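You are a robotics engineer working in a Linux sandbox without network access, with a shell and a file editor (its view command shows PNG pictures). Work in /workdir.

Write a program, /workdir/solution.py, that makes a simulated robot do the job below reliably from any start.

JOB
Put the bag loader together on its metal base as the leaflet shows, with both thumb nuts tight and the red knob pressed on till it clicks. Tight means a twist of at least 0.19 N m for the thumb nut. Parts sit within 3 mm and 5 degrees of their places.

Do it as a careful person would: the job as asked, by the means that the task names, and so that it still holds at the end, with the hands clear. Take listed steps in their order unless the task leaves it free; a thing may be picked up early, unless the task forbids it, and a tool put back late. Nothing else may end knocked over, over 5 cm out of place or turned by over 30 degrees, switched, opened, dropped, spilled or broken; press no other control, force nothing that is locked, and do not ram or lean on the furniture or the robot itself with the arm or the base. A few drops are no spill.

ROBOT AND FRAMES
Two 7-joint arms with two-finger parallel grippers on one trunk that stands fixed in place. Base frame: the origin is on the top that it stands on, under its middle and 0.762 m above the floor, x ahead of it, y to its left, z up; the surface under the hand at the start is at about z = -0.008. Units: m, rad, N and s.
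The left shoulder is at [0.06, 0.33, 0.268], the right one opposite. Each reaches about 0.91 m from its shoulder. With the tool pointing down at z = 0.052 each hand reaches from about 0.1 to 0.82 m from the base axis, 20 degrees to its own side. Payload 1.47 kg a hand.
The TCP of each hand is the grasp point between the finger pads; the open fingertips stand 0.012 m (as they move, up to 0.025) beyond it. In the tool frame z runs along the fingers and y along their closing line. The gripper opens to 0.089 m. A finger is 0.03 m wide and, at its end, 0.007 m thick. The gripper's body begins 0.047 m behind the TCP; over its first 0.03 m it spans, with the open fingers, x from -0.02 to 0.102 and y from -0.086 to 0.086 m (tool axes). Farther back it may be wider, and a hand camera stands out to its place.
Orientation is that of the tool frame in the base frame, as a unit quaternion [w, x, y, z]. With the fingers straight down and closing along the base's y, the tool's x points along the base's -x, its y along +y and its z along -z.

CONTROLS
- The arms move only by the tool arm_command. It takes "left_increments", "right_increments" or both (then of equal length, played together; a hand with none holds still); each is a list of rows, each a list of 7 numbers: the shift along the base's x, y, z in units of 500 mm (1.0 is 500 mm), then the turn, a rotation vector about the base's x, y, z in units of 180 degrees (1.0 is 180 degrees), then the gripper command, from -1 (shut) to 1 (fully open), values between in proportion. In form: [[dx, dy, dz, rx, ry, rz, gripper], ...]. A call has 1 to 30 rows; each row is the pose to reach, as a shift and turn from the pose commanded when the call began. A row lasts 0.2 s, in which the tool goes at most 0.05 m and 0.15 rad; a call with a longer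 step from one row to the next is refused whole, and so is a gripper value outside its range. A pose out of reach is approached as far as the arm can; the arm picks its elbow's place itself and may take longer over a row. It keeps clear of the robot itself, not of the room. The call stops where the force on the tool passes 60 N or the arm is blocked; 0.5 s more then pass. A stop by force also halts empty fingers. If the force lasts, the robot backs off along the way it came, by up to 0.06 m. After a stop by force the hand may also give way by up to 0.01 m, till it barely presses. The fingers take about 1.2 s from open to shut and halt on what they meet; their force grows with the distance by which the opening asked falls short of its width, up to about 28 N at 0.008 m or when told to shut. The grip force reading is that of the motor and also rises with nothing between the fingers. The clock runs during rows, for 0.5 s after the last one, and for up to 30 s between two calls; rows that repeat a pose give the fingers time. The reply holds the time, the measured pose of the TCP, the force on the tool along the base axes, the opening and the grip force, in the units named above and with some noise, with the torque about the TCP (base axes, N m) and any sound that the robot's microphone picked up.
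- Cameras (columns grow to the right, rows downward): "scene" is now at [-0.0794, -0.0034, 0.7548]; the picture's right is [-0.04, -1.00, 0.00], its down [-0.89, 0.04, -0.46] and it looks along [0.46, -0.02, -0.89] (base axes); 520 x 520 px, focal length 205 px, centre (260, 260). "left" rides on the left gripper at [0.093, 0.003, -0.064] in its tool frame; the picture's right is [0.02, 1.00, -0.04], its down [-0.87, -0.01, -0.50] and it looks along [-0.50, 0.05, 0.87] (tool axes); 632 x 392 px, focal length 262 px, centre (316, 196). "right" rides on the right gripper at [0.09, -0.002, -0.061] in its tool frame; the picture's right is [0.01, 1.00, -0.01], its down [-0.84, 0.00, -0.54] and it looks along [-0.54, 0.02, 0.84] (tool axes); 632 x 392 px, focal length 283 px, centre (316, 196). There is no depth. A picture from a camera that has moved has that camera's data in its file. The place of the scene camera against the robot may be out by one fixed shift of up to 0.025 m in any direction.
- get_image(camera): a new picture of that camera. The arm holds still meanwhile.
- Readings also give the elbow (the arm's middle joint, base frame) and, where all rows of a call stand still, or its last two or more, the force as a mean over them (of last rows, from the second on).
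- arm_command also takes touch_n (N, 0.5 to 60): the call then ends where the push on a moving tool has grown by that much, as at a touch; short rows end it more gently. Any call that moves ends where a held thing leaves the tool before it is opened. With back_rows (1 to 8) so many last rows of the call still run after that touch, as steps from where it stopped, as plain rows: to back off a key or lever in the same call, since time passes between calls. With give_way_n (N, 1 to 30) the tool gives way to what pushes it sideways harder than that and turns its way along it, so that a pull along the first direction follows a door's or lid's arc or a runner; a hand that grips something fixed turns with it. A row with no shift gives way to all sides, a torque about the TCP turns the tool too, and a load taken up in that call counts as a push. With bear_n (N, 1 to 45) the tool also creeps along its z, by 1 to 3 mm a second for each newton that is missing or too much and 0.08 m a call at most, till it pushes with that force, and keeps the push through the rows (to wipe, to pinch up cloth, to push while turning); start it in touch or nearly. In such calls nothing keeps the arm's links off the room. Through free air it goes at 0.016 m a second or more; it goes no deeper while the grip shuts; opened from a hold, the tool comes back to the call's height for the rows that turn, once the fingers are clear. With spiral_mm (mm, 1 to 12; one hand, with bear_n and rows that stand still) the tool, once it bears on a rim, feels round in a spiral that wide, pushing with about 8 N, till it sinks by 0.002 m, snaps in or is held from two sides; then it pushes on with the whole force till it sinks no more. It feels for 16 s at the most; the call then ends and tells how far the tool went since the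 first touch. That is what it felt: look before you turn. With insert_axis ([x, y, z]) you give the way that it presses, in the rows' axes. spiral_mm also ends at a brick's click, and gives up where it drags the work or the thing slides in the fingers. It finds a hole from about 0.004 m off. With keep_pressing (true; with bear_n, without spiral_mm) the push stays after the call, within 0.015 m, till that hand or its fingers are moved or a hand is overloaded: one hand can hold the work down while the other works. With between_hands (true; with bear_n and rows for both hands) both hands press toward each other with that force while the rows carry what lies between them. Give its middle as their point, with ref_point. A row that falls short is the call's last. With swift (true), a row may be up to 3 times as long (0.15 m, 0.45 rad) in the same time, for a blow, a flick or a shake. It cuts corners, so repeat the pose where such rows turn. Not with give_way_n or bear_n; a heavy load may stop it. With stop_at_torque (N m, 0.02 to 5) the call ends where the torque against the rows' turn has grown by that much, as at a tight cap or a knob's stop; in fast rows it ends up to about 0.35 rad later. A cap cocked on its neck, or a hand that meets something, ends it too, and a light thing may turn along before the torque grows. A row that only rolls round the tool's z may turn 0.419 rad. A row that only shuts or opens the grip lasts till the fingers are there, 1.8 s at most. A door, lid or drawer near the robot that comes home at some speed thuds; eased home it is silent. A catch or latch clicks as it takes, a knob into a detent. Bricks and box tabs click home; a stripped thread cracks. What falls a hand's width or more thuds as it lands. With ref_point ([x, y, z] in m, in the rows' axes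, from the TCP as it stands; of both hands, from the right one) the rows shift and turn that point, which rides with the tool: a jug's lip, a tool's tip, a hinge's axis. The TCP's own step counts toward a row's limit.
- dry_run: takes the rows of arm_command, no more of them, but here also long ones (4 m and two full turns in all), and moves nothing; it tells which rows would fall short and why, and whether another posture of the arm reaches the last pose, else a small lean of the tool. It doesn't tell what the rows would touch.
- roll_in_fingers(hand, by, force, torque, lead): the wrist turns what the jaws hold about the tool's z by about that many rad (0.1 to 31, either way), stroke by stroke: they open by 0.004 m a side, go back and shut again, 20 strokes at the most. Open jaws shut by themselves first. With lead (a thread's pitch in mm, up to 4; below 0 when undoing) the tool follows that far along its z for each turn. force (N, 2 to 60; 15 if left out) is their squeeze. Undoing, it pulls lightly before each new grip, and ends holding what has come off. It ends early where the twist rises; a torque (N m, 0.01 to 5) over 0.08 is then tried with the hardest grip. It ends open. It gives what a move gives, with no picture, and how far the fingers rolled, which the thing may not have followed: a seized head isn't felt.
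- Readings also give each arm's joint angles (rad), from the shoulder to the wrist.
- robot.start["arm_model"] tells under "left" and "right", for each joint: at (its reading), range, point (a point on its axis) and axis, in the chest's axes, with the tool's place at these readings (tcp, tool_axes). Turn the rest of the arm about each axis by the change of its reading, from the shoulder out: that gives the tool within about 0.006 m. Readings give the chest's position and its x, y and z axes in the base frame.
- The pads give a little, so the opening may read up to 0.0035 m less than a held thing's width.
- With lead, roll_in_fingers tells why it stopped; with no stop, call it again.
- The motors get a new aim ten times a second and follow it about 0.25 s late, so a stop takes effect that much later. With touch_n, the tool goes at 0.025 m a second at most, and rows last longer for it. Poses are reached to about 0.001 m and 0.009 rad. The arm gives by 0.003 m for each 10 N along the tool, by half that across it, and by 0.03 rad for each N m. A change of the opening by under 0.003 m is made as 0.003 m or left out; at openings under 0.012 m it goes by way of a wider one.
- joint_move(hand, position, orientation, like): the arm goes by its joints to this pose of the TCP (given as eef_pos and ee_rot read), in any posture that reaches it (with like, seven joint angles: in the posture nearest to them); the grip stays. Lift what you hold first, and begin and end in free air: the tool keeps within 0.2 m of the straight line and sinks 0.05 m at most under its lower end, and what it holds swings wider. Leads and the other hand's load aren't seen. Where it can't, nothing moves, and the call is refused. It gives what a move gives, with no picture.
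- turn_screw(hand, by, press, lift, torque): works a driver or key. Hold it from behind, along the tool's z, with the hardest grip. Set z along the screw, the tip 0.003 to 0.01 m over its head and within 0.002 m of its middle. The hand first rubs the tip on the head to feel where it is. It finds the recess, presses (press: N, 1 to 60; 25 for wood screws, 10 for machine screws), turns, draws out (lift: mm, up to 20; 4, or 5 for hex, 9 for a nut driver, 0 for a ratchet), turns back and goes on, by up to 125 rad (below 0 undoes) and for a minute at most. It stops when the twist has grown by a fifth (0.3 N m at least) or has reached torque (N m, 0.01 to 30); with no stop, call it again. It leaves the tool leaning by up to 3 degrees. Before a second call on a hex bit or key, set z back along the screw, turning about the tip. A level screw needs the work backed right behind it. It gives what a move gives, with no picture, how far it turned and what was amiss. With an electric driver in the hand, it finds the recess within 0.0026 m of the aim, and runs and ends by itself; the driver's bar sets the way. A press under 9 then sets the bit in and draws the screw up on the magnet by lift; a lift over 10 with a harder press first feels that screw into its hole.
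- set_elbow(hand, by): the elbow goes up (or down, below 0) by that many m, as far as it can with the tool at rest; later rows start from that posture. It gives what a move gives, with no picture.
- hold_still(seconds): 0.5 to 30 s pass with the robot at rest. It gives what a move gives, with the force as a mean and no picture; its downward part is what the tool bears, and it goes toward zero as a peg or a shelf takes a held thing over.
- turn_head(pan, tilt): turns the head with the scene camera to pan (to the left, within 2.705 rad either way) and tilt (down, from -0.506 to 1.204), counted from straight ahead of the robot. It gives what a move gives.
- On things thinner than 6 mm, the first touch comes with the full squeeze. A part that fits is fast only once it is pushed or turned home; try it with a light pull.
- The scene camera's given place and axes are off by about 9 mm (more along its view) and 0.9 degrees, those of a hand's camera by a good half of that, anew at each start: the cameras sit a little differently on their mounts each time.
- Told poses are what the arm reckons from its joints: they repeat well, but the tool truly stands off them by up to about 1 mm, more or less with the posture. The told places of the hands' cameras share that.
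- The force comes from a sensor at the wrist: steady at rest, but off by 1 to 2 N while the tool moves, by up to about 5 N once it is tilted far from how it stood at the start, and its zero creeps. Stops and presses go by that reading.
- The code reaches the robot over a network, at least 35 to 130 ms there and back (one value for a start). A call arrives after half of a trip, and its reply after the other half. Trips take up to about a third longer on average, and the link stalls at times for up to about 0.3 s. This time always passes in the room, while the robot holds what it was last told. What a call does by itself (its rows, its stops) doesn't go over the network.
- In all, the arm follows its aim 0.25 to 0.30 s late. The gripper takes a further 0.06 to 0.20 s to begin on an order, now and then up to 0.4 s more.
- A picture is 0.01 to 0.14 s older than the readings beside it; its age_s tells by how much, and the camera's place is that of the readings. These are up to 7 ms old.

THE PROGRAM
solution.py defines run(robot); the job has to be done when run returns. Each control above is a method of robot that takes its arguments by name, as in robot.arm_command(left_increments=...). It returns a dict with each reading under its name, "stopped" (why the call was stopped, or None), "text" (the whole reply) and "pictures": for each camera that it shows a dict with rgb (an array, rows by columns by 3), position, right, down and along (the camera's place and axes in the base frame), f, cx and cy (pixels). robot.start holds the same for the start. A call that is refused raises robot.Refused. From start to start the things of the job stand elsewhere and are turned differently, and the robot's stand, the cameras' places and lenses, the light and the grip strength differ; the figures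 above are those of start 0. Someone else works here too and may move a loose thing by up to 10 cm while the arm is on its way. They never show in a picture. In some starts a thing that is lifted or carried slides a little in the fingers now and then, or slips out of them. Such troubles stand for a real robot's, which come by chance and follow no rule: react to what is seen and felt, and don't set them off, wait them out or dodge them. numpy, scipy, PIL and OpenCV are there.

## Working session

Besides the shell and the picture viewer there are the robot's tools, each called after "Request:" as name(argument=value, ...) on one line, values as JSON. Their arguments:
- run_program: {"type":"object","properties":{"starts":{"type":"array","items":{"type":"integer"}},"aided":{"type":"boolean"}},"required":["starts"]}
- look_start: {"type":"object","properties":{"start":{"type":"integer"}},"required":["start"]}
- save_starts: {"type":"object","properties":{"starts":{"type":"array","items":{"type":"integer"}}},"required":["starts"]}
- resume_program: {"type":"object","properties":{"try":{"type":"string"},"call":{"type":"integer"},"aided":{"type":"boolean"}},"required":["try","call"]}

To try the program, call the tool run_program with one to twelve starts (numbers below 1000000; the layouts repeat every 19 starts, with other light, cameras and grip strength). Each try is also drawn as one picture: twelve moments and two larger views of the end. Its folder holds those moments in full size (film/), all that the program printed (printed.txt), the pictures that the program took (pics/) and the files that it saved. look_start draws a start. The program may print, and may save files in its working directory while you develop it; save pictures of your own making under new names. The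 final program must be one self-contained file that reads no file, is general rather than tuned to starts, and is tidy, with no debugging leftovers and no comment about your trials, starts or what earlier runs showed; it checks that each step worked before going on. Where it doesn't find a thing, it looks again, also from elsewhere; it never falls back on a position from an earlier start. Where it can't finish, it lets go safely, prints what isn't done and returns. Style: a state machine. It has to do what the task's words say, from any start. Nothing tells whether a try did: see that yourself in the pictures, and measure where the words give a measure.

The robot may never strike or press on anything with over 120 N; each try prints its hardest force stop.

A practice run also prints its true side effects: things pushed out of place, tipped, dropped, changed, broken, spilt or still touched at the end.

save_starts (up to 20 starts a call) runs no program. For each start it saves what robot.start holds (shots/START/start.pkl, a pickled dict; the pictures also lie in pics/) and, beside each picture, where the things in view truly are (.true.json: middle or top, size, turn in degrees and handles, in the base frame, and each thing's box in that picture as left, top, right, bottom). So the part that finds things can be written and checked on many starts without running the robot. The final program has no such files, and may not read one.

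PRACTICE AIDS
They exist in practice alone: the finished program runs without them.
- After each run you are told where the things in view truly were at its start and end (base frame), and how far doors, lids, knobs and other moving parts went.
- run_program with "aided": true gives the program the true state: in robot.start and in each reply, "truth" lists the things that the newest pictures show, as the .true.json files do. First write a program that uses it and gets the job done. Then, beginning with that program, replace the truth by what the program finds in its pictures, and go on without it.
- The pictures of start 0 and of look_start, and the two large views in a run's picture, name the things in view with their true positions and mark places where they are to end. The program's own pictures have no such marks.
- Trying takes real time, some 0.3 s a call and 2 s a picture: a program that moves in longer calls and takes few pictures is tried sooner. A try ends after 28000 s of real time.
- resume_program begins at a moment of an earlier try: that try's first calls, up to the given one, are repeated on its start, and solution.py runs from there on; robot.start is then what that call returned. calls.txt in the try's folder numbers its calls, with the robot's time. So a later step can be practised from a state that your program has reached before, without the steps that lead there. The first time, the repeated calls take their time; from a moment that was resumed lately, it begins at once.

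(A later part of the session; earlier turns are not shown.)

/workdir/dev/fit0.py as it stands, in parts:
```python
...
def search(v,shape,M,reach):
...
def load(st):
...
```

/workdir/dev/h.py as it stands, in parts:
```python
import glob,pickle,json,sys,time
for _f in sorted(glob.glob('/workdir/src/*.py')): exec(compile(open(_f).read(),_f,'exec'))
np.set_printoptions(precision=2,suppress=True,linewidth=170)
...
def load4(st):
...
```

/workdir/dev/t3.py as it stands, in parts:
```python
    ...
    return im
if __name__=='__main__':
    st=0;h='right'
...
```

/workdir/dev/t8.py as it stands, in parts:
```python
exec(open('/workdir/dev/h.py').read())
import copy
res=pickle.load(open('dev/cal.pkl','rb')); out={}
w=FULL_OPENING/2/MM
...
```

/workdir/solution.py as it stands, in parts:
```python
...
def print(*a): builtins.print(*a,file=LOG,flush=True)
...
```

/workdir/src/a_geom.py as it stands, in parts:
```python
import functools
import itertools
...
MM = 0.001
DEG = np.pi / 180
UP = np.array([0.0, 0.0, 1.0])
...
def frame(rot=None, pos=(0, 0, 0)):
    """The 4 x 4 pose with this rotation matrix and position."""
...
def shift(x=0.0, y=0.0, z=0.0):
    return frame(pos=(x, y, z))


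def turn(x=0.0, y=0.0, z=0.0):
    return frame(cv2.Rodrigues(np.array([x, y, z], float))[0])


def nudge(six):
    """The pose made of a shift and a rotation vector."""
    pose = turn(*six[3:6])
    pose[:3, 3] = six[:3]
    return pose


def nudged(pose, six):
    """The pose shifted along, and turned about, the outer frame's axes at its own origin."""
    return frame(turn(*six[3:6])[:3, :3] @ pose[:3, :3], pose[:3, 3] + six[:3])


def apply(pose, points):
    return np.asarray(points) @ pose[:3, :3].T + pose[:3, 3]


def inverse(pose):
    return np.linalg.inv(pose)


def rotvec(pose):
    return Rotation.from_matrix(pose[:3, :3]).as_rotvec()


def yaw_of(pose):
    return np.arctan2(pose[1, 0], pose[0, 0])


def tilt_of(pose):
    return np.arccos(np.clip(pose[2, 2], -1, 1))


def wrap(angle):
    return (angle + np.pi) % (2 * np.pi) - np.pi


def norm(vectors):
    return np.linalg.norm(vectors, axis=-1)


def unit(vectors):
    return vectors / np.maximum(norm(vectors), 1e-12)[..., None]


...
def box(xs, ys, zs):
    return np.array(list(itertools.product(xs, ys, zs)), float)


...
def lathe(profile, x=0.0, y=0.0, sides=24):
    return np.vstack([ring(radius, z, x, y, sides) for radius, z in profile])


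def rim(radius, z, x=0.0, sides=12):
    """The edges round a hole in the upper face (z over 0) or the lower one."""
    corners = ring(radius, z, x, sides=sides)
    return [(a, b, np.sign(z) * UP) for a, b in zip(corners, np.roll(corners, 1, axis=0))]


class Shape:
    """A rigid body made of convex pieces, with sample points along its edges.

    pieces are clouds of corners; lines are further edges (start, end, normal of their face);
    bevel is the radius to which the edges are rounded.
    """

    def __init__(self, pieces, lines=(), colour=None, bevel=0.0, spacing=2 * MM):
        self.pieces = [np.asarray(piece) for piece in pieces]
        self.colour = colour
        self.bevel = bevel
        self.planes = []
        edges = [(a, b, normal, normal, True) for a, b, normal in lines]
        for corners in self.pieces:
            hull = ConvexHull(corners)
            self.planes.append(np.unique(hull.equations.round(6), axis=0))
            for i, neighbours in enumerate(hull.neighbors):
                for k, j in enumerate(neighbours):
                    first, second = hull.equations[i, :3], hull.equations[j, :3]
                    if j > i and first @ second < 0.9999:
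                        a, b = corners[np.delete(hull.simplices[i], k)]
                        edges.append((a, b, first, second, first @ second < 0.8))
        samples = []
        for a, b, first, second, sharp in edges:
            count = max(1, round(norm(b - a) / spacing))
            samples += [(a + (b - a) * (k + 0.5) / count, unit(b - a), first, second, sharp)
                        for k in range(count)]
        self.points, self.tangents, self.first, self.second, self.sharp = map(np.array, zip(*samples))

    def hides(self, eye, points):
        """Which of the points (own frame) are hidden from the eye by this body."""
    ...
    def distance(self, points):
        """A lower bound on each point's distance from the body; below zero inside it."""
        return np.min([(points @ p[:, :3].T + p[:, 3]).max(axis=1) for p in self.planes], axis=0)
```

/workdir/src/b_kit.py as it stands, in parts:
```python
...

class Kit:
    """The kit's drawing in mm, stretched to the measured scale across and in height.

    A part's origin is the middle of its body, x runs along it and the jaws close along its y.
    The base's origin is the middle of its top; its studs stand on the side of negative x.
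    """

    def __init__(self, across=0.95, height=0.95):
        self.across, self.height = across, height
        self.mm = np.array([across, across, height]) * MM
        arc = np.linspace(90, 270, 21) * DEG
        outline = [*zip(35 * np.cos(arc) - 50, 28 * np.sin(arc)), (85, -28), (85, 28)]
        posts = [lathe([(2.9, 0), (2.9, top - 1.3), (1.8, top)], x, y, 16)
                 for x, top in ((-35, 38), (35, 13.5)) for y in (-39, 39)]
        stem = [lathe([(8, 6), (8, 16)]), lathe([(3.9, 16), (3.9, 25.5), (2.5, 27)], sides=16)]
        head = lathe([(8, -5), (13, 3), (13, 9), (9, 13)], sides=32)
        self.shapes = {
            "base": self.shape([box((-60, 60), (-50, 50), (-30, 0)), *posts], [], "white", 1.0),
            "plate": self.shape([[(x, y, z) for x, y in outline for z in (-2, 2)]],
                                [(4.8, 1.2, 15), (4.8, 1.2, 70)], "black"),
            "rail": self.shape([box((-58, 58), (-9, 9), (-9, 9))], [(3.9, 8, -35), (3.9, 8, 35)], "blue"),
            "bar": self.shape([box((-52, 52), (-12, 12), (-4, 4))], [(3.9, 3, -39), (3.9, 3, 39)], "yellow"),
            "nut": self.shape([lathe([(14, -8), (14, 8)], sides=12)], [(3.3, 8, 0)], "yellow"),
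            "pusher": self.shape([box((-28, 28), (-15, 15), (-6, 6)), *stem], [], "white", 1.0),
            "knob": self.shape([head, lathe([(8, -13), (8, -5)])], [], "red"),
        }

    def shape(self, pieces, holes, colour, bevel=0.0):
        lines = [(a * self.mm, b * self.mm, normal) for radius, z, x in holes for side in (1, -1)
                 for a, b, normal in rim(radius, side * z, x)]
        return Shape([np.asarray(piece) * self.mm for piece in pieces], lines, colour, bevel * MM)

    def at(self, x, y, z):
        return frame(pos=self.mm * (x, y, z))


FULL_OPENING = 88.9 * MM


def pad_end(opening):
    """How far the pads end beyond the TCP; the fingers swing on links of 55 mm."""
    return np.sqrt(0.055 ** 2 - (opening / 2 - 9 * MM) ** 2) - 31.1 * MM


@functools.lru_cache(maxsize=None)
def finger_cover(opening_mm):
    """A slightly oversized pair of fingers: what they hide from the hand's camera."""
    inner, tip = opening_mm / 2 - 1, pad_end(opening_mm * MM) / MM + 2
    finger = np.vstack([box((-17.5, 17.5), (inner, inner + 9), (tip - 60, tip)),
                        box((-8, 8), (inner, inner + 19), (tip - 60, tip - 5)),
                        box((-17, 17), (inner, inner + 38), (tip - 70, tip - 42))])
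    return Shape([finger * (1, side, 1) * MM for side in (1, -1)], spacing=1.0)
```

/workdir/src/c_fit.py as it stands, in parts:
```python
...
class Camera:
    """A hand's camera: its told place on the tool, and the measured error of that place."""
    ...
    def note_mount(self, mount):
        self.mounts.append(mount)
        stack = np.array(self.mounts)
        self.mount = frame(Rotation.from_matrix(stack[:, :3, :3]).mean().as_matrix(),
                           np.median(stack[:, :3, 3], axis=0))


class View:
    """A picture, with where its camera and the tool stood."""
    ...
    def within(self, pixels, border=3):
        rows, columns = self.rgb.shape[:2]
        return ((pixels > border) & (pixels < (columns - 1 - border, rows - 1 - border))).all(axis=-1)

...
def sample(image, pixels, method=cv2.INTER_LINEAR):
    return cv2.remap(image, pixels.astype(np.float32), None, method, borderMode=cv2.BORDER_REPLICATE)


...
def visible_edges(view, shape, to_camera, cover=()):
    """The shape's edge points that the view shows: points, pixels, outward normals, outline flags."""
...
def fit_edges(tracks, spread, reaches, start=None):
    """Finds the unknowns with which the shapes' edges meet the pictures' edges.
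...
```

View /workdir/view/a.jpg

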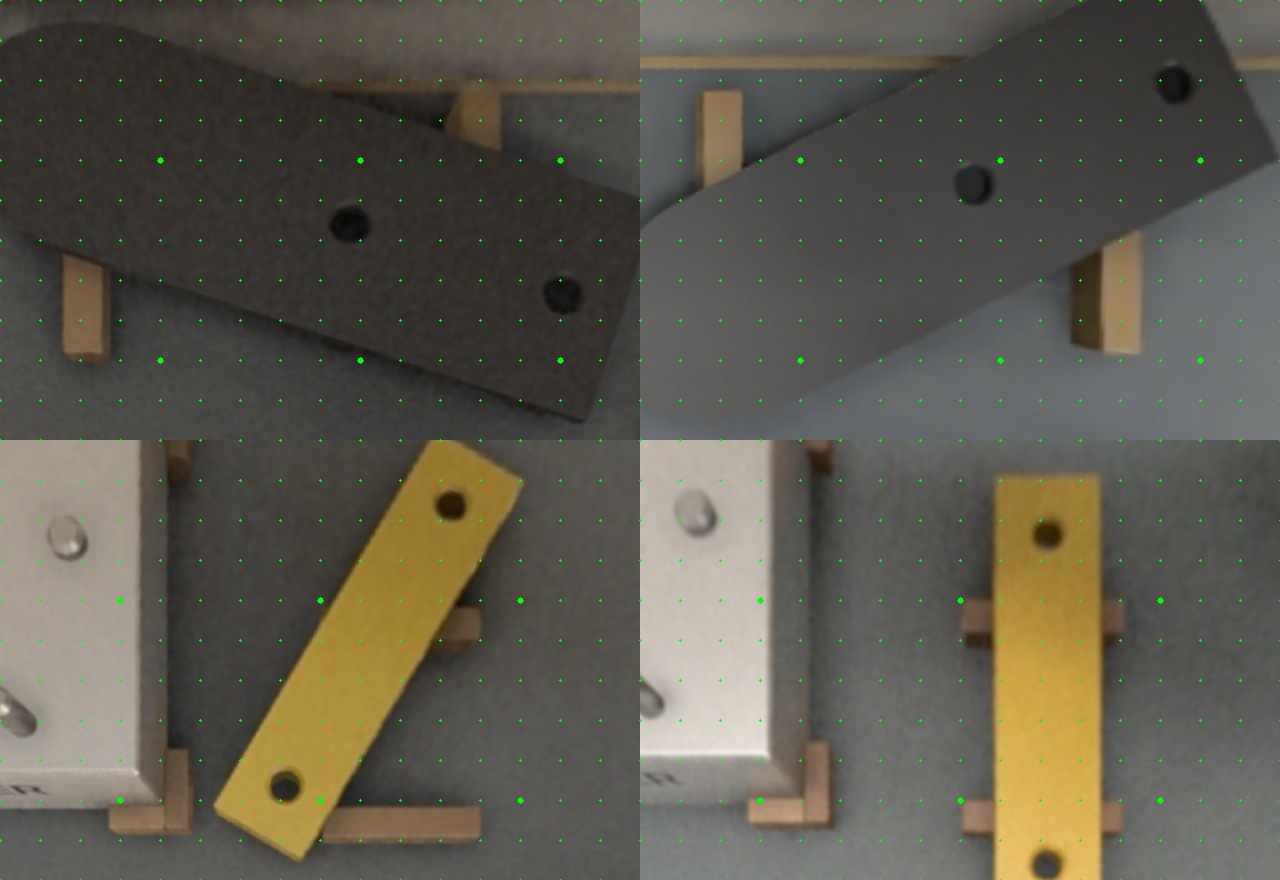

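```bash
cd /workdir && cat > src/d_find.py <<'E'


def support(parts):
    """The share of the edge points that lie on picture edges; few points count for less."""
    every = np.concatenate(parts)
    return every.sum() / (len(every) + 5)


def fit_pose(views, shape, pose, spread, reaches, cover=()):
    """Refines a pose in the views. spread holds for shifts along and turns about the shape's own axes."""
    tracks = [(view, shape, lambda six, start=inverse(view.pose) @ pose: start @ nudge(six),
               [*cover, *view.fingers()]) for view in views]
    six, parts = fit_edges(tracks, spread, reaches)
    return pose @ nudge(six), support(parts)


# ---------------------------------------------------------------- finding things

def spot(view, shape, centre, radius, cover=(), cell=2 * MM, count=4):
    """Searches the level plane round centre for the shape's outline and colour.

    Gives the best matches as (score, pose of the outline).
    """
    ticks = np.arange(-radius, radius, cell)
    ground = np.stack(np.broadcast_arrays(ticks[None], ticks[:, None], 0.0), axis=-1) + centre
    pixels = view.pixels(apply(inverse(view.pose), ground))
    coarse = ground[1::3, 1::3]
    hidden = np.zeros(coarse.shape[:2], bool)
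    for other, pose in [*cover, *view.fingers()]:
        eye, points = (apply(inverse(pose), p) for p in (view.pose[:3, 3], coarse.reshape(-1, 3)))
        hidden |= other.hides(eye, points).reshape(hidden.shape)
    hidden = cv2.resize(hidden.astype(np.float32), ground.shape[:2]) > 0.1
    shown = view.within(pixels) & ~hidden
    if shown.sum() < 100:
        return []
    top = sample(view.rgb, pixels)
    dx, dy = (cv2.Sobel(np.log(top + 25), -1, *order) / 8 for order in ((1, 0), (0, 1)))
    strength = (dx ** 2 + dy ** 2).sum(axis=2) + 0.05 ** 2
    dark = np.percentile(top[shown].mean(axis=1), 30)
    if shape.colour == "white":
        paint = (top.min(axis=2) / dark - 1.1).clip(0, 0.6) / 0.6
    elif shape.colour == "black":
        paint = (1.1 - top.max(axis=2) / dark).clip(0, 0.4) / 0.4
    else:
        paint = sample(view.paint(shape.colour), pixels)
    layers = [(dx ** 2 - dy ** 2).sum(axis=2) / strength, 2 * (dx * dy).sum(axis=2) / strength, paint]
    layers = [cv2.GaussianBlur(np.float32(layer * shown), (0, 0), 0.7) for layer in layers]

    corners = shape.pieces[0][:, :2] / cell
    sides = ConvexHull(corners).equations
    size = int(norm(corners).max()) + 6
    patch = np.stack(np.meshgrid(*[np.arange(-size, size + 1)] * 2), axis=-1)
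    is_round = np.ptp(sides[:, 2]) < 0.5
    span = np.pi if abs(corners[:, 0].mean()) < 0.5 else 2 * np.pi
    yaws = [0.0] if is_round else np.arange(0, span, 2.5 / size)
    scores = []
    for yaw in yaws:
        normals = sides[:, :2] @ turn(z=yaw)[:2, :2].T
        gaps = patch @ normals.T + sides[:, 2]
        gap, (nx, ny) = gaps.max(axis=2), np.moveaxis(normals[gaps.argmax(axis=2)], 2, 0)
        edge, inside, around = (1 - abs(gap)).clip(0), gap < 0, (gap > 1) & (gap < 5)
        kernels = [(nx ** 2 - ny ** 2) * edge / edge.sum(), 2 * nx * ny * edge / edge.sum(),
                   inside / inside.sum() - around / around.sum()]
        scores.append(sum(cv2.filter2D(layer, -1, kernel, borderType=cv2.BORDER_CONSTANT)
                          for layer, kernel in zip(layers, kernels)) / 2)
    score, best_yaw = np.max(scores, axis=0), np.argmax(scores, axis=0)
    matches = []
    for _ in range(count):
        peak = np.unravel_index(score.argmax(), score.shape)
        matches.append((score[peak], frame(pos=ground[peak]) @ turn(z=yaws[best_yaw[peak]])))
        score[norm(ground - ground[peak]) < 20 * MM] = 0
    return matches


# ---------------------------------------------------------------- calibrating a hand's camera

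def finger_outlines():
    """The straight edges of each fully open finger, as the hand's camera sees them (tool frame)."""
    half = FULL_OPENING / MM / 2
    edges = [((-15, half, -20), (-15, half, 8), (-1, 0, 0), (0, -1, 0)),
             ((-12, half, 11.3), (11, half, 11.3), (0, 0, 1), (0, -1, 0)),
             ((16, half + 2, 9.9), (16, half + 5.5, 9.9), (0, 0, 1), (1, 0, 0)),
             ((16, half + 6.5, -3), (16, half + 6.5, 8), (0, 1, 0), (1, 0, 0))]
    return [Shape([], [np.array(edge) * (1, side, 1) * [[MM], [MM], [1], [1]] for edge in edges],
                  "black", spacing=0.5 * MM) for side in (1, -1)]


def find_fingers(blend):
    """The shift of the camera that brings the fingers' outlines onto the dark fingers in the picture."""
    to_camera = inverse(blend.camera.mount)
    edges = [visible_edges(blend, shape, to_camera) for shape in finger_outlines()]
    points, normals = (np.vstack([edge[k] for edge in edges])[::4] for k in (0, 2))
    across, along = np.arange(-18, 18.1, 1.5), np.arange(-30, 30.1, 2)
    shifts = box(across, across, along) * MM
    pixels = blend.pixels(apply(to_camera, points) - shifts[:, None])
    level = np.log(blend.rgb.mean(axis=2) + 10)
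    contrast = (sample(level, pixels + 3 * normals) - sample(level, pixels - 3 * normals)).clip(-0.5, 0.5)
    return shifts[(contrast * blend.within(pixels)).sum(axis=1).argmax()]


def calibrate(views, kit, near):
    """Measures a camera's error, the base's pose and the kit's scale from views all round the base.

    Gives the base's pose, the kit, and the lesser of the base's and the fingers' support.
    """
    camera, base = views[0].camera, kit.shapes["base"]
    blend = copy.copy(views[0])
    blend.rgb = np.mean([view.rgb for view in views], axis=0)
    camera.error = np.r_[find_fingers(blend), 0, 0, 0]
    # Unknowns: camera error, base shift and turn, two scales, finger spread, then each view's arm error.
    spread = np.r_[[0.01] * 10, 0.06, 0.1, 0.2 * MM, ([0.4 * MM] * 3 + [0.0012] * 3) * len(views)]
    fingers = [(blend, shape, lambda u, side=side: inverse(camera.mount @ nudge(u[:6])) @ shift(y=side * u[12]), [])
               for shape, side in zip(finger_outlines(), (1, -1))]

    def attempt(guess, start, reaches):
        def pose(u):
            return nudged(guess, np.r_[u[6:9], 0, 0, u[9]])

        def place(u, k):
            eye = views[k].told @ nudge(u[:6]) @ nudge(u[13 + 6 * k:19 + 6 * k])
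            return inverse(eye) @ pose(u) @ np.diag([1 + u[10], 1 + u[10], 1 + u[11], 1])

        tracks = [(view, base, functools.partial(place, k=k), view.fingers()) for k, view in enumerate(views)]
        unknowns, parts = fit_edges(tracks + fingers, spread, reaches, start)
        return support(parts[:-2]), support(parts[-2:]), pose(unknowns), unknowns

    start = np.r_[camera.error, np.zeros(len(spread) - 6)]
    guesses = [spot(views[0], base, near + rise * UP, 0.14, cell=3 * MM, count=1)[0][1] for rise in (-0.01, 0, 0.01)]
    _, _, rough, start = max((attempt(guess, start, (14, 10, 7, 5, 3, 2)) for guess in guesses), key=lambda a: a[0])
    start[6:10] = 0
    results = []
    for half_turn, stretch in itertools.product((0, np.pi), (-0.1, 0, 0.1)):
        start[11] = stretch
        results.append(attempt(rough @ turn(z=half_turn), start, (4, 3, 2, 2, 1.5, 1.5)))
    on_base, on_fingers, pose, unknowns = max(results, key=lambda a: a[0])
    camera.error = unknowns[:6]
    return pose, Kit(kit.across * (1 + unknowns[10]), kit.height * (1 + unknowns[11])), min(on_base, on_fingers)
E
python3 - <<'E'
s=open('src/a_geom.py').read()
s=s.replace('import functools','import copy\nimport functools')
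s=s.replace("return [(a, b, np.sign(z) * UP) for a, b in zip(corners, np.roll(corners, 1, axis=0))]","normal = np.sign(z) * UP\n    return [(a, b, normal, normal) for a, b in zip(corners, np.roll(corners, 1, axis=0))]")
s=s.replace("edges = [(a, b, normal, normal, True) for a, b, normal in lines]","edges = [(*line, True) for line in lines]")
s=s.replace("(start, end, normal of their face)","(start, end, normals of both faces)")
open('src/a_geom.py','w').write(s)
s=open('src/b_kit.py').read()
s=s.replace("b * self.mm, normal) for","b * self.mm, *normals) for").replace("for a, b, normal in rim","for a, b, *normals in rim")
open('src/b_kit.py','w').write(s)
E
cat > dev/t10.py <<'E'
exec(open('/workdir/dev/h.py').read())
NAMES={'plate':'nose plate','rail':'guide rail','bar':'bridge bar','nut':'thumb nut','pusher':'pusher block','knob':'pusher knob'}
for st in (0,9,12):
    vs,T=load4(st); B=[t for t in T if t['name']=='loader base'][0]
    for h in('right','left'):
        cv=[v for v in vs if v.h==h and v.tag=='cal']; t0=time.time()
        P,kit,q=calibrate([cv[i] for i in (0,5,11,13,14)],Kit(),np.array([*B['centre'][:2],0.032]))
        print(st,h,cv[0].camera.error*1000,P[:3,3]*1000,round(yaw_of(P)/DEG,2),np.round([kit.across,kit.height],4).tolist(),q.round(2),round(time.time()-t0,1))
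k0=Kit()
for s in range(19):
    d=pickle.load(open(f'shots/{s}/start.pkl','rb'))
    TT=sum([json.load(open(f'shots/{s}/pics/000_{h}.true.json'))['things'] for h in('scene','left','right')],[])
    B=[t for t in TT if t['name']=='loader base']
    m=spot(View(d['pictures']['scene']),k0.shapes['base'],np.array([.35,0,.032]),.45,cell=4*MM,count=12)
    o=[x for x in m if norm(x[1][:2,3]-m[0][1][:2,3])>.07]
    print(s,round(m[0][0],2),round(o[0][0],2) if o else 0,((m[0][1][:2,3]-B[0]['centre'][:2])*1000).round() if B else m[0][1][:2,3],end=' | ')
E
python3 dev/t10.py
```

```text
0 right [-2.23 -4.19  4.71  5.6  -2.81 -3.99] [278.29 -58.49  28.38] -92.42 [0.92, 0.9531] 0.86 1.8
0 left [-5.59  1.03 10.62  8.59 -7.93 -1.09] [276.99 -58.47  28.44] -92.38 [0.9212, 0.956] 0.87 1.7
9 right [-3.54 -4.89 -0.37  8.21  1.31 -2.43] [323.86 -28.63  34.69] -90.3 [1.0001, 1.0903] 0.78 1.8
9 left [ 1.87 -2.4   0.48  0.17 -1.06 -5.22] [323.55 -27.24  34.5 ] -90.19 [1.0058, 1.0896] 0.78 1.9
12 right [-1.94 -9.29  7.85  6.54  3.08 -9.98] [308.27  52.14  28.13] -98.54 [0.8863, 0.8418] 0.86 1.8
12 left [ -0.34   0.04 -12.46   2.67   0.53   0.39] [307.98  52.06  27.38] -98.58 [0.8901, 0.8461] 0.87 1.9
0 0.6 0.52 [-14.   4.] | 1 0.72 0.37 [-6.  4.] | 2 0.57 0.4 [ 10. -11.] | 3 0.75 0.39 [ 6. 18.] | 4 0.83 0.38 [ 1. 10.] | 5 0.79 0.41 [-5. 26.] | 6 0.81 0.6 [-11.  -5.] | 7 0.85 0.35 [-13. -12.] | 8 0.87 0.35 [0.24 0.03] | 9 0.71 0.36 [ 4. -6.] | 10 0.8 0.39 [  1. -14.] | 11 0.83 0.42 [-11.   5.] | 12 0.81 0.6 [12. -6.] | 13 0.81 0.37 [ 16. -20.] | 14 0.87 0.41 [ -8. -19.] | 15 0.79 0.49 [ -3. -14.] | 16 0.82 0.6 [-11.  -4.] | 17 0.84 0.52 [  4. -14.] | 18 0.79 0.53 [-3. 33.] | 
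```

```bash
cd /workdir && df -h . | tail -1 && python3 - <<'E'
s=open('src/b_kit.py').read()
s=s.replace('''class Kit:''','''# width: between the jaws; bite: how far the pads reach below the middle; grips: places along x to hold it by;
# symmetry: how many turns about z leave it the same; entry: the lift at which it is clear of what locates it;
# rests: heights over the board at which it may lie. Lengths are mm of the drawing.
Kind = collections.namedtuple("Kind", "name width bite grips symmetry entry rests")
KINDS = {
    "plate": Kind("nose plate", 56, 1.3, (20, 16, 28), 1, 3, (12, 0)),
    "rail": Kind("guide rail", 18, 1, (0, 15, -15, 30, -30), 2, 38, (0, -9)),
    "bar": Kind("bridge bar", 24, 2, (0, 8, -8), 2, 20, (8, 0, -9)),
    "nut": Kind("thumb nut", 27, 3, (0,), 12, 12, (0, -9)),
    "pusher": Kind("pusher block", 30, 3, (0, 7, -7), 2, 14, (0, -9)),
    "knob": Kind("red knob", 26, 2, (0,), 12, 11, (0, -9)),
}

# The leaflet's steps in their order: the part, its middle on the base (mm of the drawing) and its turn.
Step = collections.namedtuple("Step", "kind seat yaw")
STEPS = [
    Step("plate", (-25, 0, 2), 0),
    Step("rail", (0, 39, 9), 0),
    Step("rail", (0, -39, 9), 0),
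    Step("bar", (-35, 0, 22), 90 * DEG),
    Step("nut", (-35, 39, 34), 0),
    Step("nut", (-35, -39, 34), 0),
    Step("pusher", (28, 0, 10), 90 * DEG),
    Step("knob", (28, 0, 39), 0),
]


class Kit:''')
s=s.replace('''self.shape([lathe([(14, -8), (14, 8)], sides=12)], [(3.3''','''self.shape([nut], [(3.3''')
s=s.replace('''        self.shapes = {
''','''        nut = apply(turn(z=15 * DEG), lathe([(14, -8), (14, 8)], sides=12))
        board = [box((-300, 260), (-120, 180), (-39, -30)), box((-67, 67), (-57, 57), (-30, -22)),
                 *[box((x - 5, x + 5), (102, 168), (-30, -18)) for x in (-70, 30)],
                 *[box((100, 140), (y - 4, y + 4), (-30, -22)) for y in (-55, -5)]]
        self.board = Shape([piece * self.mm for piece in board], spacing=8 * MM)
        self.shapes = {
''')
s=s.replace('''        return frame(pos=self.mm * (x, y, z))
''','''        return frame(pos=self.mm * (x, y, z))

    def seat(self, step):
        return self.at(*step.seat) @ turn(z=step.yaw)
''')
s+='''

@functools.lru_cache(maxsize=None)
def gripper_shape(opening_mm):
    """Fingers, knuckles, body and camera in the tool frame, with the pads ending at z = 0."""
    inner, back = opening_mm / 2, pad_end(opening_mm * MM) / MM
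    finger = np.vstack([box((-16, 16), (inner, inner + 6.5), (-40, 1.4)),
                        box((-6, 6), [inner + 15], [-8]), box((-16, 16), [inner + 34], (-68, -52))])
    body = [box((-20, 20), (-inner - 42, inner + 42), (-back - 100, -back - 50)),
            lathe([(40, -back - 77), (55, -back - 150), (55, -back - 300)], sides=8),
            box((0, 116), (-26, 26), (-back - 115, -back - 46))]
    return Shape([piece * MM for piece in (finger, finger * (1, -1, 1), *body)], spacing=10 * MM)
'''
open('src/b_kit.py','w').write(s)
s=open('src/a_geom.py').read()
s=s.replace('import copy','import collections\nimport copy')
s+='''
    def extent(self, pose):
        """The heights of the body's lowest and highest points in this pose."""
        heights = apply(pose, np.vstack(self.pieces))[:, 2]
        return heights.min(), heights.max()


def clearance(shape, pose, others):
    """About how far the shape in this pose stays from the others, a list of (shape, pose)."""
    gaps = [1.0]
    for other, place in others:
        to_other = inverse(place) @ pose
        gaps += [other.distance(apply(to_other, shape.points)).min(),
                 shape.distance(apply(inverse(to_other), other.points[::3])).min()]
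    return min(gaps)
'''
open('src/a_geom.py','w').write(s)
E
cat > src/e_hand.py <<'E'


# ---------------------------------------------------------------- moving a hand

POINT_DOWN = turn(y=np.pi)


class Trouble(Exception):
    """A step went wrong in a way that a new attempt may mend."""


def tool_pose(position, heading, lean=(0, 0, 0)):
    """The tool pointing down, with its camera looking toward heading, then leaned by a rotation vector."""
    return frame(pos=position) @ turn(*lean) @ turn(z=heading) @ POINT_DOWN


def heading_and_lean(pose):
    axis = np.cross(-UP, pose[:3, 2])
    lean = unit(axis) * np.arctan2(norm(axis), -pose[2, 2])
    return yaw_of(turn(*-lean) @ pose @ POINT_DOWN), lean


def raised(pose, height):
    """The pose moved straight up to at least this height."""
    return shift(z=max(0.0, height - pose[2, 3])) @ pose


class Hand:
    """One arm with its gripper and camera. Both hands share the latest readings."""

    def __init__(self, robot, name, readings):
        self.robot, self.name, self.readings = robot, name, readings
        self.side = 1 if name == "left" else -1
        self.shoulder = np.array(robot.start["arm_model"][name]["point"][0])[:2]
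        self.camera = Camera()
        self.command = 1.0

    @property
    def pose(self):
        w, x, y, z = self.readings[self.name + "_ee_rot"]
        return frame(Rotation.from_quat([x, y, z, w]).as_matrix(), self.readings[self.name + "_eef_pos"])

    @property
    def opening(self):
        return self.readings[self.name + "_gripper_width"]

    @property
    def force(self):
        return np.array(self.readings[self.name + "_wrist_force"])

    def call(self, control, **arguments):
        reply = getattr(self.robot, control)(**arguments)
        self.readings.update(reply)
        return reply

    def look(self):
        view = View(self.robot.get_image(camera=self.name)["pictures"][self.name], self.camera, self.opening)
        self.camera.note_mount(inverse(self.pose) @ view.told)
        return view

    def bearing(self, pose):
        """The direction from the shoulder to the pose."""
        return np.arctan2(*(pose[:2, 3] - self.shoulder)[::-1])

    def wrist_turn(self, pose):
        """About where the wrist's last joint stands in this pose; its ends are near half a turn."""
        return wrap(heading_and_lean(pose)[0] - self.bearing(pose) - np.pi)

    def path(self, goals, stride, swing):
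        """Poses in short steps through the goals; a wide turn goes the way that the wrist allows."""
        here, poses = self.pose, []
        wrist = self.side * self.readings[self.name + "_joint angles"][6]
        for goal in goals:
            (heading, lean), (new_heading, new_lean) = heading_and_lean(here), heading_and_lean(goal)
            change, way = wrap(new_heading - heading), goal[:3, 3] - here[:3, 3]
            wrist += change - wrap(self.bearing(goal) - self.bearing(here))
            if abs(change) > 0.5 or norm(way[:2]) > 0.06:
                change, wrist = change + wrap(wrist) - wrist, wrap(wrist)
            count = int(max(norm(way) / stride, (abs(change) + norm(new_lean - lean)) / swing)) + 1
            poses += [tool_pose(here[:3, 3] + t * way, heading + t * change, lean + t * (new_lean - lean))
                      for t in np.arange(1, count + 1) / count]
            here = goal
        return poses

    def rows(self, poses):
        here = self.pose
        rows = [np.r_[(pose[:3, 3] - here[:3, 3]) / 0.5, rotvec(pose @ inverse(here)) / np.pi, self.command].tolist()
                for pose in poses]
        return {self.name + "_increments": rows}

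    def reaches(self, *goals):
        try:
            return "fall short" not in self.robot.dry_run(**self.rows(self.path(goals, 1.0, 1.0)))["text"]
        except self.robot.Refused:
            return False

    def move(self, *goals, stride=0.04, **options):
        """Goes through the goals, or as far as a stop allows. Gives the last reply."""
        poses = self.path(goals, stride, 0.135)
        for first in range(0, len(poses), 22):
            batch = poses[first:first + 22]
            reply = self.call("arm_command", **self.rows(batch + batch[-1:]), **options)
            if reply["stopped"] or not self.is_at(batch[-1]):
                break
        return reply

    def is_at(self, pose):
        error = inverse(pose) @ self.pose
        return norm(error[:3, 3]) < 4 * MM and norm(rotvec(error)) < 2 * DEG

    def go(self, *goals, **options):
        """Like move, for a way that should be free."""
        reply = self.move(*goals, **options)
        if not self.is_at(goals[-1]):
            raise Trouble(f"the {self.name} hand did not get through ({reply['stopped'] or 'out of reach'})")

    def grip(self, opening):
        self.command = float(np.clip(2 * opening / FULL_OPENING - 1, -1, 1))
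        return self.call("arm_command", **{self.name + "_increments": [[0, 0, 0, 0, 0, 0, self.command]] * 2})

    def park(self):
        position = np.r_[self.shoulder + (0.22, self.side * 0.14), 0.26]
        goal = tool_pose(position, self.side * 150 * DEG)
        if not self.is_at(goal):
            self.go(raised(self.pose, 0.16), goal)
E
cat > src/f_job.py <<'E'


# ---------------------------------------------------------------- the job

Sighting = collections.namedtuple("Sighting", "kind pose support")
Grasp = collections.namedtuple("Grasp", "hand hold opening")

GOOD_FIT = 0.5
FINE = (3, 2, 2, 1.5, 1.5)
COARSE = (8, 6, 4, *FINE)


def stances(kind):
    """The ways in which a part may lie, the usual one first."""
    ways = [np.eye(4)]
    if kind == "nut":
        ways += [turn(z=15 * DEG)]
    if kind == "rail":
        ways += [turn(x=90 * DEG)]
    return ways


class Job:
    """The state machine. Each state is a method that gives the next one."""

    def __init__(self, robot):
        self.robot = robot
        readings = dict(robot.start)
        self.hands = [Hand(robot, name, readings) for name in ("left", "right")]
        self.hand = None
        self.kit = Kit()
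        self.bases = {}
        self.loose = []
        self.done = []
        self.part = self.grasp = self.held = self.first_view = None
        self.attempts = 0

    def run(self):
        state = self.find_base
        while state:
            state = state()

    @property
    def step(self):
        return STEPS[len(self.done)]

    @property
    def shape(self):
        return self.kit.shapes[self.step.kind]

    @property
    def base(self):
        return self.bases[self.hand]

    @property
    def travel_height(self):
        return (self.base @ self.kit.at(0, 0, 52))[2, 3] + 0.055

    def assembly(self):
        parts = [(self.kit.shapes[step.kind], self.base @ self.kit.seat(step)) for step in self.done]
        return [(self.kit.shapes["base"], self.base), *parts]

    def leaflet(self):
        corners = [(x, y, z) for x in (-330, 290) for y, z in ((192, -39), (360, 230), (420, 230), (420, -39))]
        return Shape([corners * self.kit.mm], spacing=0.05), self.base

    def use(self, hand):
        for other in self.hands:
            if other is not hand:
                other.park()
        self.hand = hand

    def travel(self, goal):
        return [raised(self.hand.pose, self.travel_height), raised(goal, self.travel_height), goal]

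    def sightings(self, view, kind, centre, radius, count):
        shape, cover = self.kit.shapes[kind], [*self.assembly(), self.leaflet()]
        floors = [(self.base @ self.kit.at(0, 0, rest - 30))[2, 3] for rest in KINDS[kind].rests]
        level = floors[0] - shape.extent(np.eye(4))[0] + shape.pieces[0][:, 2].max() / 2
        eye, found = view.pose[:3, 3], []
        for score, match in spot(view, shape, np.r_[centre[:2], level], radius, cover, count=count):
            if score < 0.2:
                break
            fits = []
            for stance, floor in itertools.product(stances(kind), floors):
                guess = match @ stance
                height = floor - shape.extent(stance)[0]
                guess[:3, 3] = eye + (match[:3, 3] - eye) * (eye[2] - level + floors[0] - floor) / (eye[2] - level)
                guess[2, 3] = height
                fits.append(Sighting(kind, *fit_pose([view], shape, guess, [5 * MM] * 3 + [0.1] * 3, COARSE, cover)))
            found.append(max(fits, key=lambda fit: fit.support))
        return sorted((fit for fit in found if fit.support > GOOD_FIT), key=lambda fit: -fit.support)

    def find_base(self):
        for hand in self.hands:
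            hand.park()
        scene = View(self.robot.get_image(camera="scene")["pictures"]["scene"])
        near = spot(scene, self.kit.shapes["base"], np.array([0.35, 0, 0.03]), 0.45, cell=4 * MM)[0][1][:3, 3]
        for hand in self.hands:
            self.use(hand)
            views = []
            for heading, height in ((180, 0.2), (260, 0.09), (180, 0.09), (100, 0.09), (10, 0.09)):
                goal = tool_pose(near + height * UP, hand.side * heading * DEG) @ shift(x=-0.01)
                hand.go(goal)
                views.append(hand.look())
            self.bases[hand], self.kit, quality = calibrate(views, self.kit, near)
            near = self.base[:3, 3]
            hand.go(tool_pose((self.base @ self.kit.at(-20 - hand.side * 130, 90, 0))[:3, 3] + 0.22 * UP,
                              yaw_of(self.base) - 90 * DEG))
            view = hand.look()
            for kind in KINDS:
                for seen in self.sightings(view, kind, (self.base @ self.kit.at(-20 - hand.side * 130, 20, 0))[:3, 3], 0.3, 3):
                    if all(norm(seen.pose[:2, 3] - old.pose[:2, 3]) > 0.02 for old in self.loose):
                        self.loose.append(seen)
        return self.find_part

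    def grasps(self, pose):
        kind, kit = KINDS[self.step.kind], self.kit
        width = kind.width * kit.mm[1]
        others = [(kit.shapes[seen.kind], seen.pose) for seen in self.loose if seen is not self.part]
        others += [*self.assembly(), self.leaflet()]
        options = []
        for rank, along in enumerate(kind.grips):
            for spin in np.arange(max(2, kind.symmetry)) * 2 * np.pi / max(2, kind.symmetry):
                tips = kit.at(along, 0, -kind.bite) @ turn(z=spin) @ POINT_DOWN
                hold = tips @ shift(z=-pad_end(width))
                for slack in (12 * MM, 7 * MM):
                    shape = gripper_shape(round((width + slack) / MM))
                    gap = min(clearance(shape, pose @ tips, others),
                              clearance(shape, pose @ tips, [(kit.board, self.base)]) + 3 * MM)
                    for hand in self.hands:
                        wrist = max(abs(hand.wrist_turn(pose @ hold)),
                                    abs(hand.wrist_turn(self.seated(hand, inverse(hold)))))
                        reach = norm(pose[:2, 3] - hand.shoulder)
                        cost = (max(0, 8 - gap / MM) + 20 * (gap < 0.5 * MM) + 0.5 * rank + (12 - slack / MM) / 3
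                                + (wrist / 2.5) ** 8 + abs(reach - 0.35) * 5 + 0.3 * (hand is not self.hand))
                        options.append((cost, Grasp(hand, hold, width + slack)))
        return [grasp for _, grasp in sorted(options, key=lambda option: option[0])]

    def seated(self, hand, held):
        count = KINDS[self.step.kind].symmetry
        seat = self.bases[hand] @ self.kit.seat(self.step)
        poses = [seat @ turn(z=2 * np.pi * k / count) @ inverse(held) for k in range(count)]
        return min(poses, key=lambda pose: abs(hand.wrist_turn(pose)))

    def find_part(self):
        self.part = max((seen for seen in self.loose if seen.kind == self.step.kind), key=lambda seen: seen.support)
        for grasp in self.grasps(self.part.pose):
            self.use(grasp.hand)
            goal = self.part.pose @ grasp.hold
            if self.hand.reaches(*self.travel(goal)):
                self.grasp = grasp
                return self.approach
        raise Trouble("no grasp")

    def approach(self):
        hand = self.hand
        hand.command = 1.0
        hand.go(*self.travel(shift(z=0.065) @ self.part.pose @ self.grasp.hold))
        view = hand.look()
        seen = self.sightings(view, self.step.kind, self.part.pose[:3, 3], 0.12, 2)
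        seen = min(seen, key=lambda s: norm(s.pose[:3, 3] - self.part.pose[:3, 3]))
        self.loose = [s for s in self.loose if s is not self.part]
        self.part = seen
        self.grasp = next(g for g in self.grasps(seen.pose) if g.hand is hand and hand.reaches(seen.pose @ g.hold))
        hand.grip(self.grasp.opening)
        goal = seen.pose @ self.grasp.hold
        hand.go(shift(z=0.065) @ goal, shift(z=0.025) @ goal)
        pose, quality = fit_pose([view, hand.look()], self.shape, seen.pose, [2 * MM] * 3 + [0.05] * 3, COARSE, self.assembly())
        goal = pose @ self.grasp.hold
        hand.move(shift(z=0.022) @ goal, goal, stride=4 * MM, touch_n=8)
        hand.move(goal, touch_n=8)
        hand.grip(0)
        self.held = inverse(hand.pose) @ pose
        return self.carry

    def carry(self):
        hand, kind = self.hand, KINDS[self.step.kind]
        goal = self.seated(hand, self.held)
        seat = inverse(self.base) @ goal @ self.held
        hand.go(*self.travel(goal)[:2], stride=0.03)
        view = hand.look()
        pose, quality = fit_pose([view], self.shape, view.tool @ self.held, [1 * MM] * 3 + [0.03] * 3, COARSE)
        self.held = inverse(view.tool) @ pose
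        hover = shift(z=kind.entry * self.kit.mm[2] + 4 * MM)
        hand.go(hover @ self.base @ seat @ inverse(self.held), stride=0.02)
        view = hand.look()
        pose, quality = fit_pose([view], self.shape, view.tool @ self.held, [0.5 * MM] * 3 + [0.02] * 3, FINE, self.assembly())
        self.held = inverse(view.tool) @ pose
        base, quality = fit_pose([view], self.kit.shapes["base"], self.base, [0.7 * MM, 0.7 * MM, 0.3 * MM, 0.001, 0.001, 0.005], FINE,
                                 [*self.assembly()[1:], (self.shape, pose)])
        goal = base @ seat @ inverse(self.held)
        for _ in range(2):
            hand.move(hover @ goal)
        hand.move(shift(z=-1 * MM) @ goal, stride=2 * MM, touch_n=6)
        self.goal = goal
        return {"nut": self.screw, "knob": self.press}.get(self.step.kind, self.release)

    def screw(self):
        hand = self.hand
        hand.look()
        for _ in range(6):
            reply = hand.call("roll_in_fingers", hand=hand.name, by=12.0, lead=1.0, torque=0.3)
            hand.look()
            if reply["stopped"]:
                break
        return self.release

    def press(self):
        self.hand.move(shift(z=-8 * MM) @ self.goal, stride=1 * MM, touch_n=40)
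        return self.release

    def release(self):
        hand = self.hand
        hand.grip(hand.opening + 9 * MM)
        hand.go(raised(hand.pose, self.travel_height - 0.02), stride=0.02)
        hand.grip(FULL_OPENING)
        fit_pose([hand.look()], self.shape, self.base @ self.kit.seat(self.step), [2 * MM] * 3 + [0.05] * 3, COARSE, self.assembly())
        self.done.append(self.step)
        return self.find_part if len(self.done) < len(STEPS) else None


def run(robot):
    Job(robot).run()
E
cat > dev/tail.py <<'E'


# ======== development wrapper (not part of the final program)
import pickle as _pk, time as _tm, traceback as _tb, glob as _gl, re as _re, os as _os
np.set_printoptions(precision=2, suppress=True, linewidth=200)
_LOG = open('log.txt', 'w'); _N = [0]; _REC = []; _FITS = []
def _log(*a): print(*a, file=_LOG, flush=True)
_STD = _re.compile(r'^(time|left_|right_|chest|head pan|(left|right) joints allow|taken)')
def _loadrec(d):
    rec = _pk.load(open(d + '/rec.pkl', 'rb')); files = sorted(f for f in _gl.glob(d + '/pics/*.png') if '/000_' not in f)
    files.sort(key=lambda f: int(_os.path.basename(f).split('_')[0]))
    for name, kw, r in rec:
        if name == 'get_image' and isinstance(r, dict):
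            r['pictures'][kw['camera']]['rgb'] = cv2.imread(files.pop(0))[..., ::-1]
    return rec
def _strip(r):
    r = dict(r); r['pictures'] = {c: {k: v for k, v in p.items() if k != 'rgb'} for c, p in (r.get('pictures') or {}).items()}; return r
class _Proxy:
    def __init__(s, robot, replay=None, upto=0):
        s._r = robot; s.Refused = robot.Refused; s._q = []
        if replay:
            rec = _loadrec(replay); s.start = rec[0][2]; s._q = rec[1:upto + 1]
        else: s.start = robot.start
        _REC.append(('start', {}, _strip(s.start)))
    def __getattr__(s, name):
        def f(**kw):
            _N[0] += 1
            try:
                if s._q:
                    n, _, r = s._q.pop(0); assert n == name, ('replay differs', _N[0], n, name)
                    if not isinstance(r, dict): raise s.Refused(r)
                else: r = getattr(s._r, name)(**kw)
            except s.Refused as e:
                _REC.append((name, kw, str(e))); _log(_N[0], name, 'REFUSED', e); raise
            _REC.append((name, kw, _strip(r)))
            h = kw.get('hand') or ('left' if 'left_increments' in kw else 'right')
            extra = ' | '.join(l for l in r['text'].split('\n') if not _STD.match(l))
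            opt = {k: (round(v, 2) if isinstance(v, float) else v) for k, v in kw.items() if not k.endswith('increments') and k not in ('hand', 'position', 'orientation', 'like')}
            if name == 'get_image': _log(_N[0], 'img', kw['camera'])
            elif name == 'dry_run': _log(_N[0], 'dry', h[0], 'ok' if 'every row' in extra else extra[:200])
            else:
                rows = kw.get(h + '_increments'); d = ''
                if rows: d = 'n%d d%s' % (len(rows), (np.array(rows[-1][:3]) * 500).round(1))
                _log(_N[0], 't%.0f' % r['time'], '' if name == 'arm_command' else name, h[0], d, opt or '', 'p', (np.array(r[h + '_eef_pos']) * 1000).round(1), 'F', r[h + '_wrist_force'], 'w%.1f' % (r[h + '_gripper_width'] * 1000), 'g%.0f' % r[h + '_grasp_force'], 'q7 %.1f' % r[h + '_joint angles'][6], extra)
            return r
        return f
def _six(D): return np.r_[D[:3, 3] * 1000, rotvec(D) / DEG]
def _pp(P): return '%s yaw %.1f tilt %.1f' % ((P[:3, 3] * 1000).round(1), yaw_of(P) / DEG, tilt_of(P) / DEG)
_QUIET = [0]; _JOB = []
_v0 = View.__init__
def _v1(s, *a, **k): _v0(s, *a, **k); s.n = _N[0]
View.__init__ = _v1
def _kind(shape):
    return next((k for k, v in _JOB[0].kit.shapes.items() if v is shape), '?') if _JOB else '?'
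def _keep(v, kind, P, q): _FITS.append(dict(n=v.n, kind=kind, pose=P, q=q, cam=v.pose, tool=v.tool if v.camera else None, opening=v.opening, s=(_JOB[0].kit.across, _JOB[0].kit.height)))
_fp = fit_pose
def fit_pose(views, shape, pose, *a, **k):
    P, q = _fp(views, shape, pose, *a, **k)
    if not _QUIET[0]:
        _log('   fit', _kind(shape), 'q%.2f' % q, _pp(P), 'd', np.r_[(P[:3, 3] - pose[:3, 3]) * 1000, rotvec(P @ inverse(pose)) / DEG]); _keep(views[-1], _kind(shape), P, q)
    return P, q
_cal = calibrate
def calibrate(views, *a):
    P, kit, q = _cal(views, *a); _log('   CAL', views[0].camera.error * 1000, _pp(P), '%.4f %.4f q%.2f' % (kit.across, kit.height, q)); return P, kit, q
_OWNER = next(c for c in list(globals().values()) if isinstance(c, type) and 'sightings' in vars(c))
_sg = _OWNER.sightings
def _sg1(s, view, kind, *a, **k):
    _QUIET[0] += 1
    try: out = _sg(s, view, kind, *a, **k)
    finally: _QUIET[0] -= 1
    _log('   see', kind, '; '.join('q%.2f %s' % (x.support, _pp(x.pose)) for x in out))
    for x in out: _keep(view, kind, x.pose, x.support)
    return out
_OWNER.sightings = _sg1
def _wrap(name):
    f = getattr(Job, name)
    def g(s, *a):
        _log('==', name, len(s.done), 'cpu %.0f' % _tm.process_time()); return f(s, *a)
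    g.__name__ = name; setattr(Job, name, g)
for _n in _STATES: _wrap(_n)
def run(robot):
    job = Job(_Proxy(robot, *_REPLAY)); _JOB.append(job)
    try:
        job.run()
    except Exception:
        _log(_tb.format_exc()); print('CRASH', _tb.format_exc()[-300:])
    finally:
        _pk.dump(_REC, open('rec.pkl', 'wb')); _pk.dump(_FITS, open('fits.pkl', 'wb'))
E
cat > dev/build.py <<'E'
import sys,glob,re
core=''.join(open(f).read() for f in sorted(glob.glob('/workdir/src/*.py')))
def dev(replay=(),extra=''):
    job=core[core.index('class Job'):]
    names=[n for n in re.findall(r'\n\n    def (\w+)\(self\):',job) if n!='run' and re.search(r'self\.'+n+r'\b(?!\()',job)]
    return core+'\n_STATES=%r\n_REPLAY=%r\n'%(names,tuple(replay))+extra+open('/workdir/dev/tail.py').read()
if __name__=='__main__':
    a=sys.argv[1:]; extra=''.join(open(x).read() for x in a if x.endswith('.py')); a=[x for x in a if not x.endswith('.py')]
    out=core if a==['final'] else dev(('/workdir/'+a[0],int(a[1])) if a else (),extra)
    compile(out,'solution.py','exec'); open('/workdir/solution.py','w').write(out)
E
python3 dev/build.py && grep _STATES= solution.py
```

```text
/dev/vda        252G  1.6G   80G   2% /
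_STATES=['find_base', 'find_part', 'approach', 'carry', 'screw', 'press', 'release']
```

Request:
run_program(starts=[9], aided=true)

```text
start 9: the program ran to its end; ended at 112 s after 69 calls; force stops 1, the hardest at 77 N; side effects: loader rail1 is still touched; picture: runs/006_start9/film.png
truly, at the start (base frame, m): nose plate middle [0.458, -0.003, 0.019], turned 98.0 degrees; guide rail middle [0.347, 0.271, 0.014], turned 33.0 degrees; guide rail middle [0.218, 0.142, 0.014], turned 97.0 degrees; bridge bar middle [0.293, -0.148, 0.017], turned -90.0 degrees; pusher block middle [0.426, -0.139, 0.022], turned 147.0 degrees; thumb nut middle [0.463, -0.215, 0.013], turned -44.0 degrees; thumb nut middle [0.337, -0.233, 0.013], turned 49.0 degrees; pusher knob middle [0.488, -0.273, 0.018], turned 141.0 degrees; loader base middle [0.324, -0.028, 0.04], turned -90.0 degrees; bag loader kitting board middle [0.354, -0.008, 0.006], turned -90.0 degrees; bag loader leaflet middle [0.64, 0.017, 0.135], turned -92.0 degrees
truly, at the end (base frame, m): nose plate middle [0.457, -0.003, 0.019], turned 99.0 degrees; guide rail middle [0.347, 0.271, 0.014], turned 33.0 degrees; guide rail middle [0.302, 0.129, 0.014], turned 94.0 degrees; bridge bar middle [0.293, -0.148, 0.017], turned -90.0 degrees; pusher block middle [0.426, -0.139, 0.022], turned 147.0 degrees; thumb nut middle [0.463, -0.215, 0.013], turned -44.0 degrees; thumb nut middle [0.337, -0.233, 0.013], turned 49.0 degrees; loader base middle [0.324, -0.028, 0.04], turned -90.0 degrees; bag loader kitting board middle [0.354, -0.008, 0.006], turned -90.0 degrees; bag loader leaflet middle [0.64, 0.017, 0.135], turned -92.0 degrees
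CRASH he {self.name} hand did not get through ({reply['stopped'] or 'out of reach'})")
<run_path>.Trouble: the right hand did not get through (stopped in row 15 (right hand): the force on the tool passed its limit at 77 N (the readings are from after the stop); the commanded pose is now the measured one)
```

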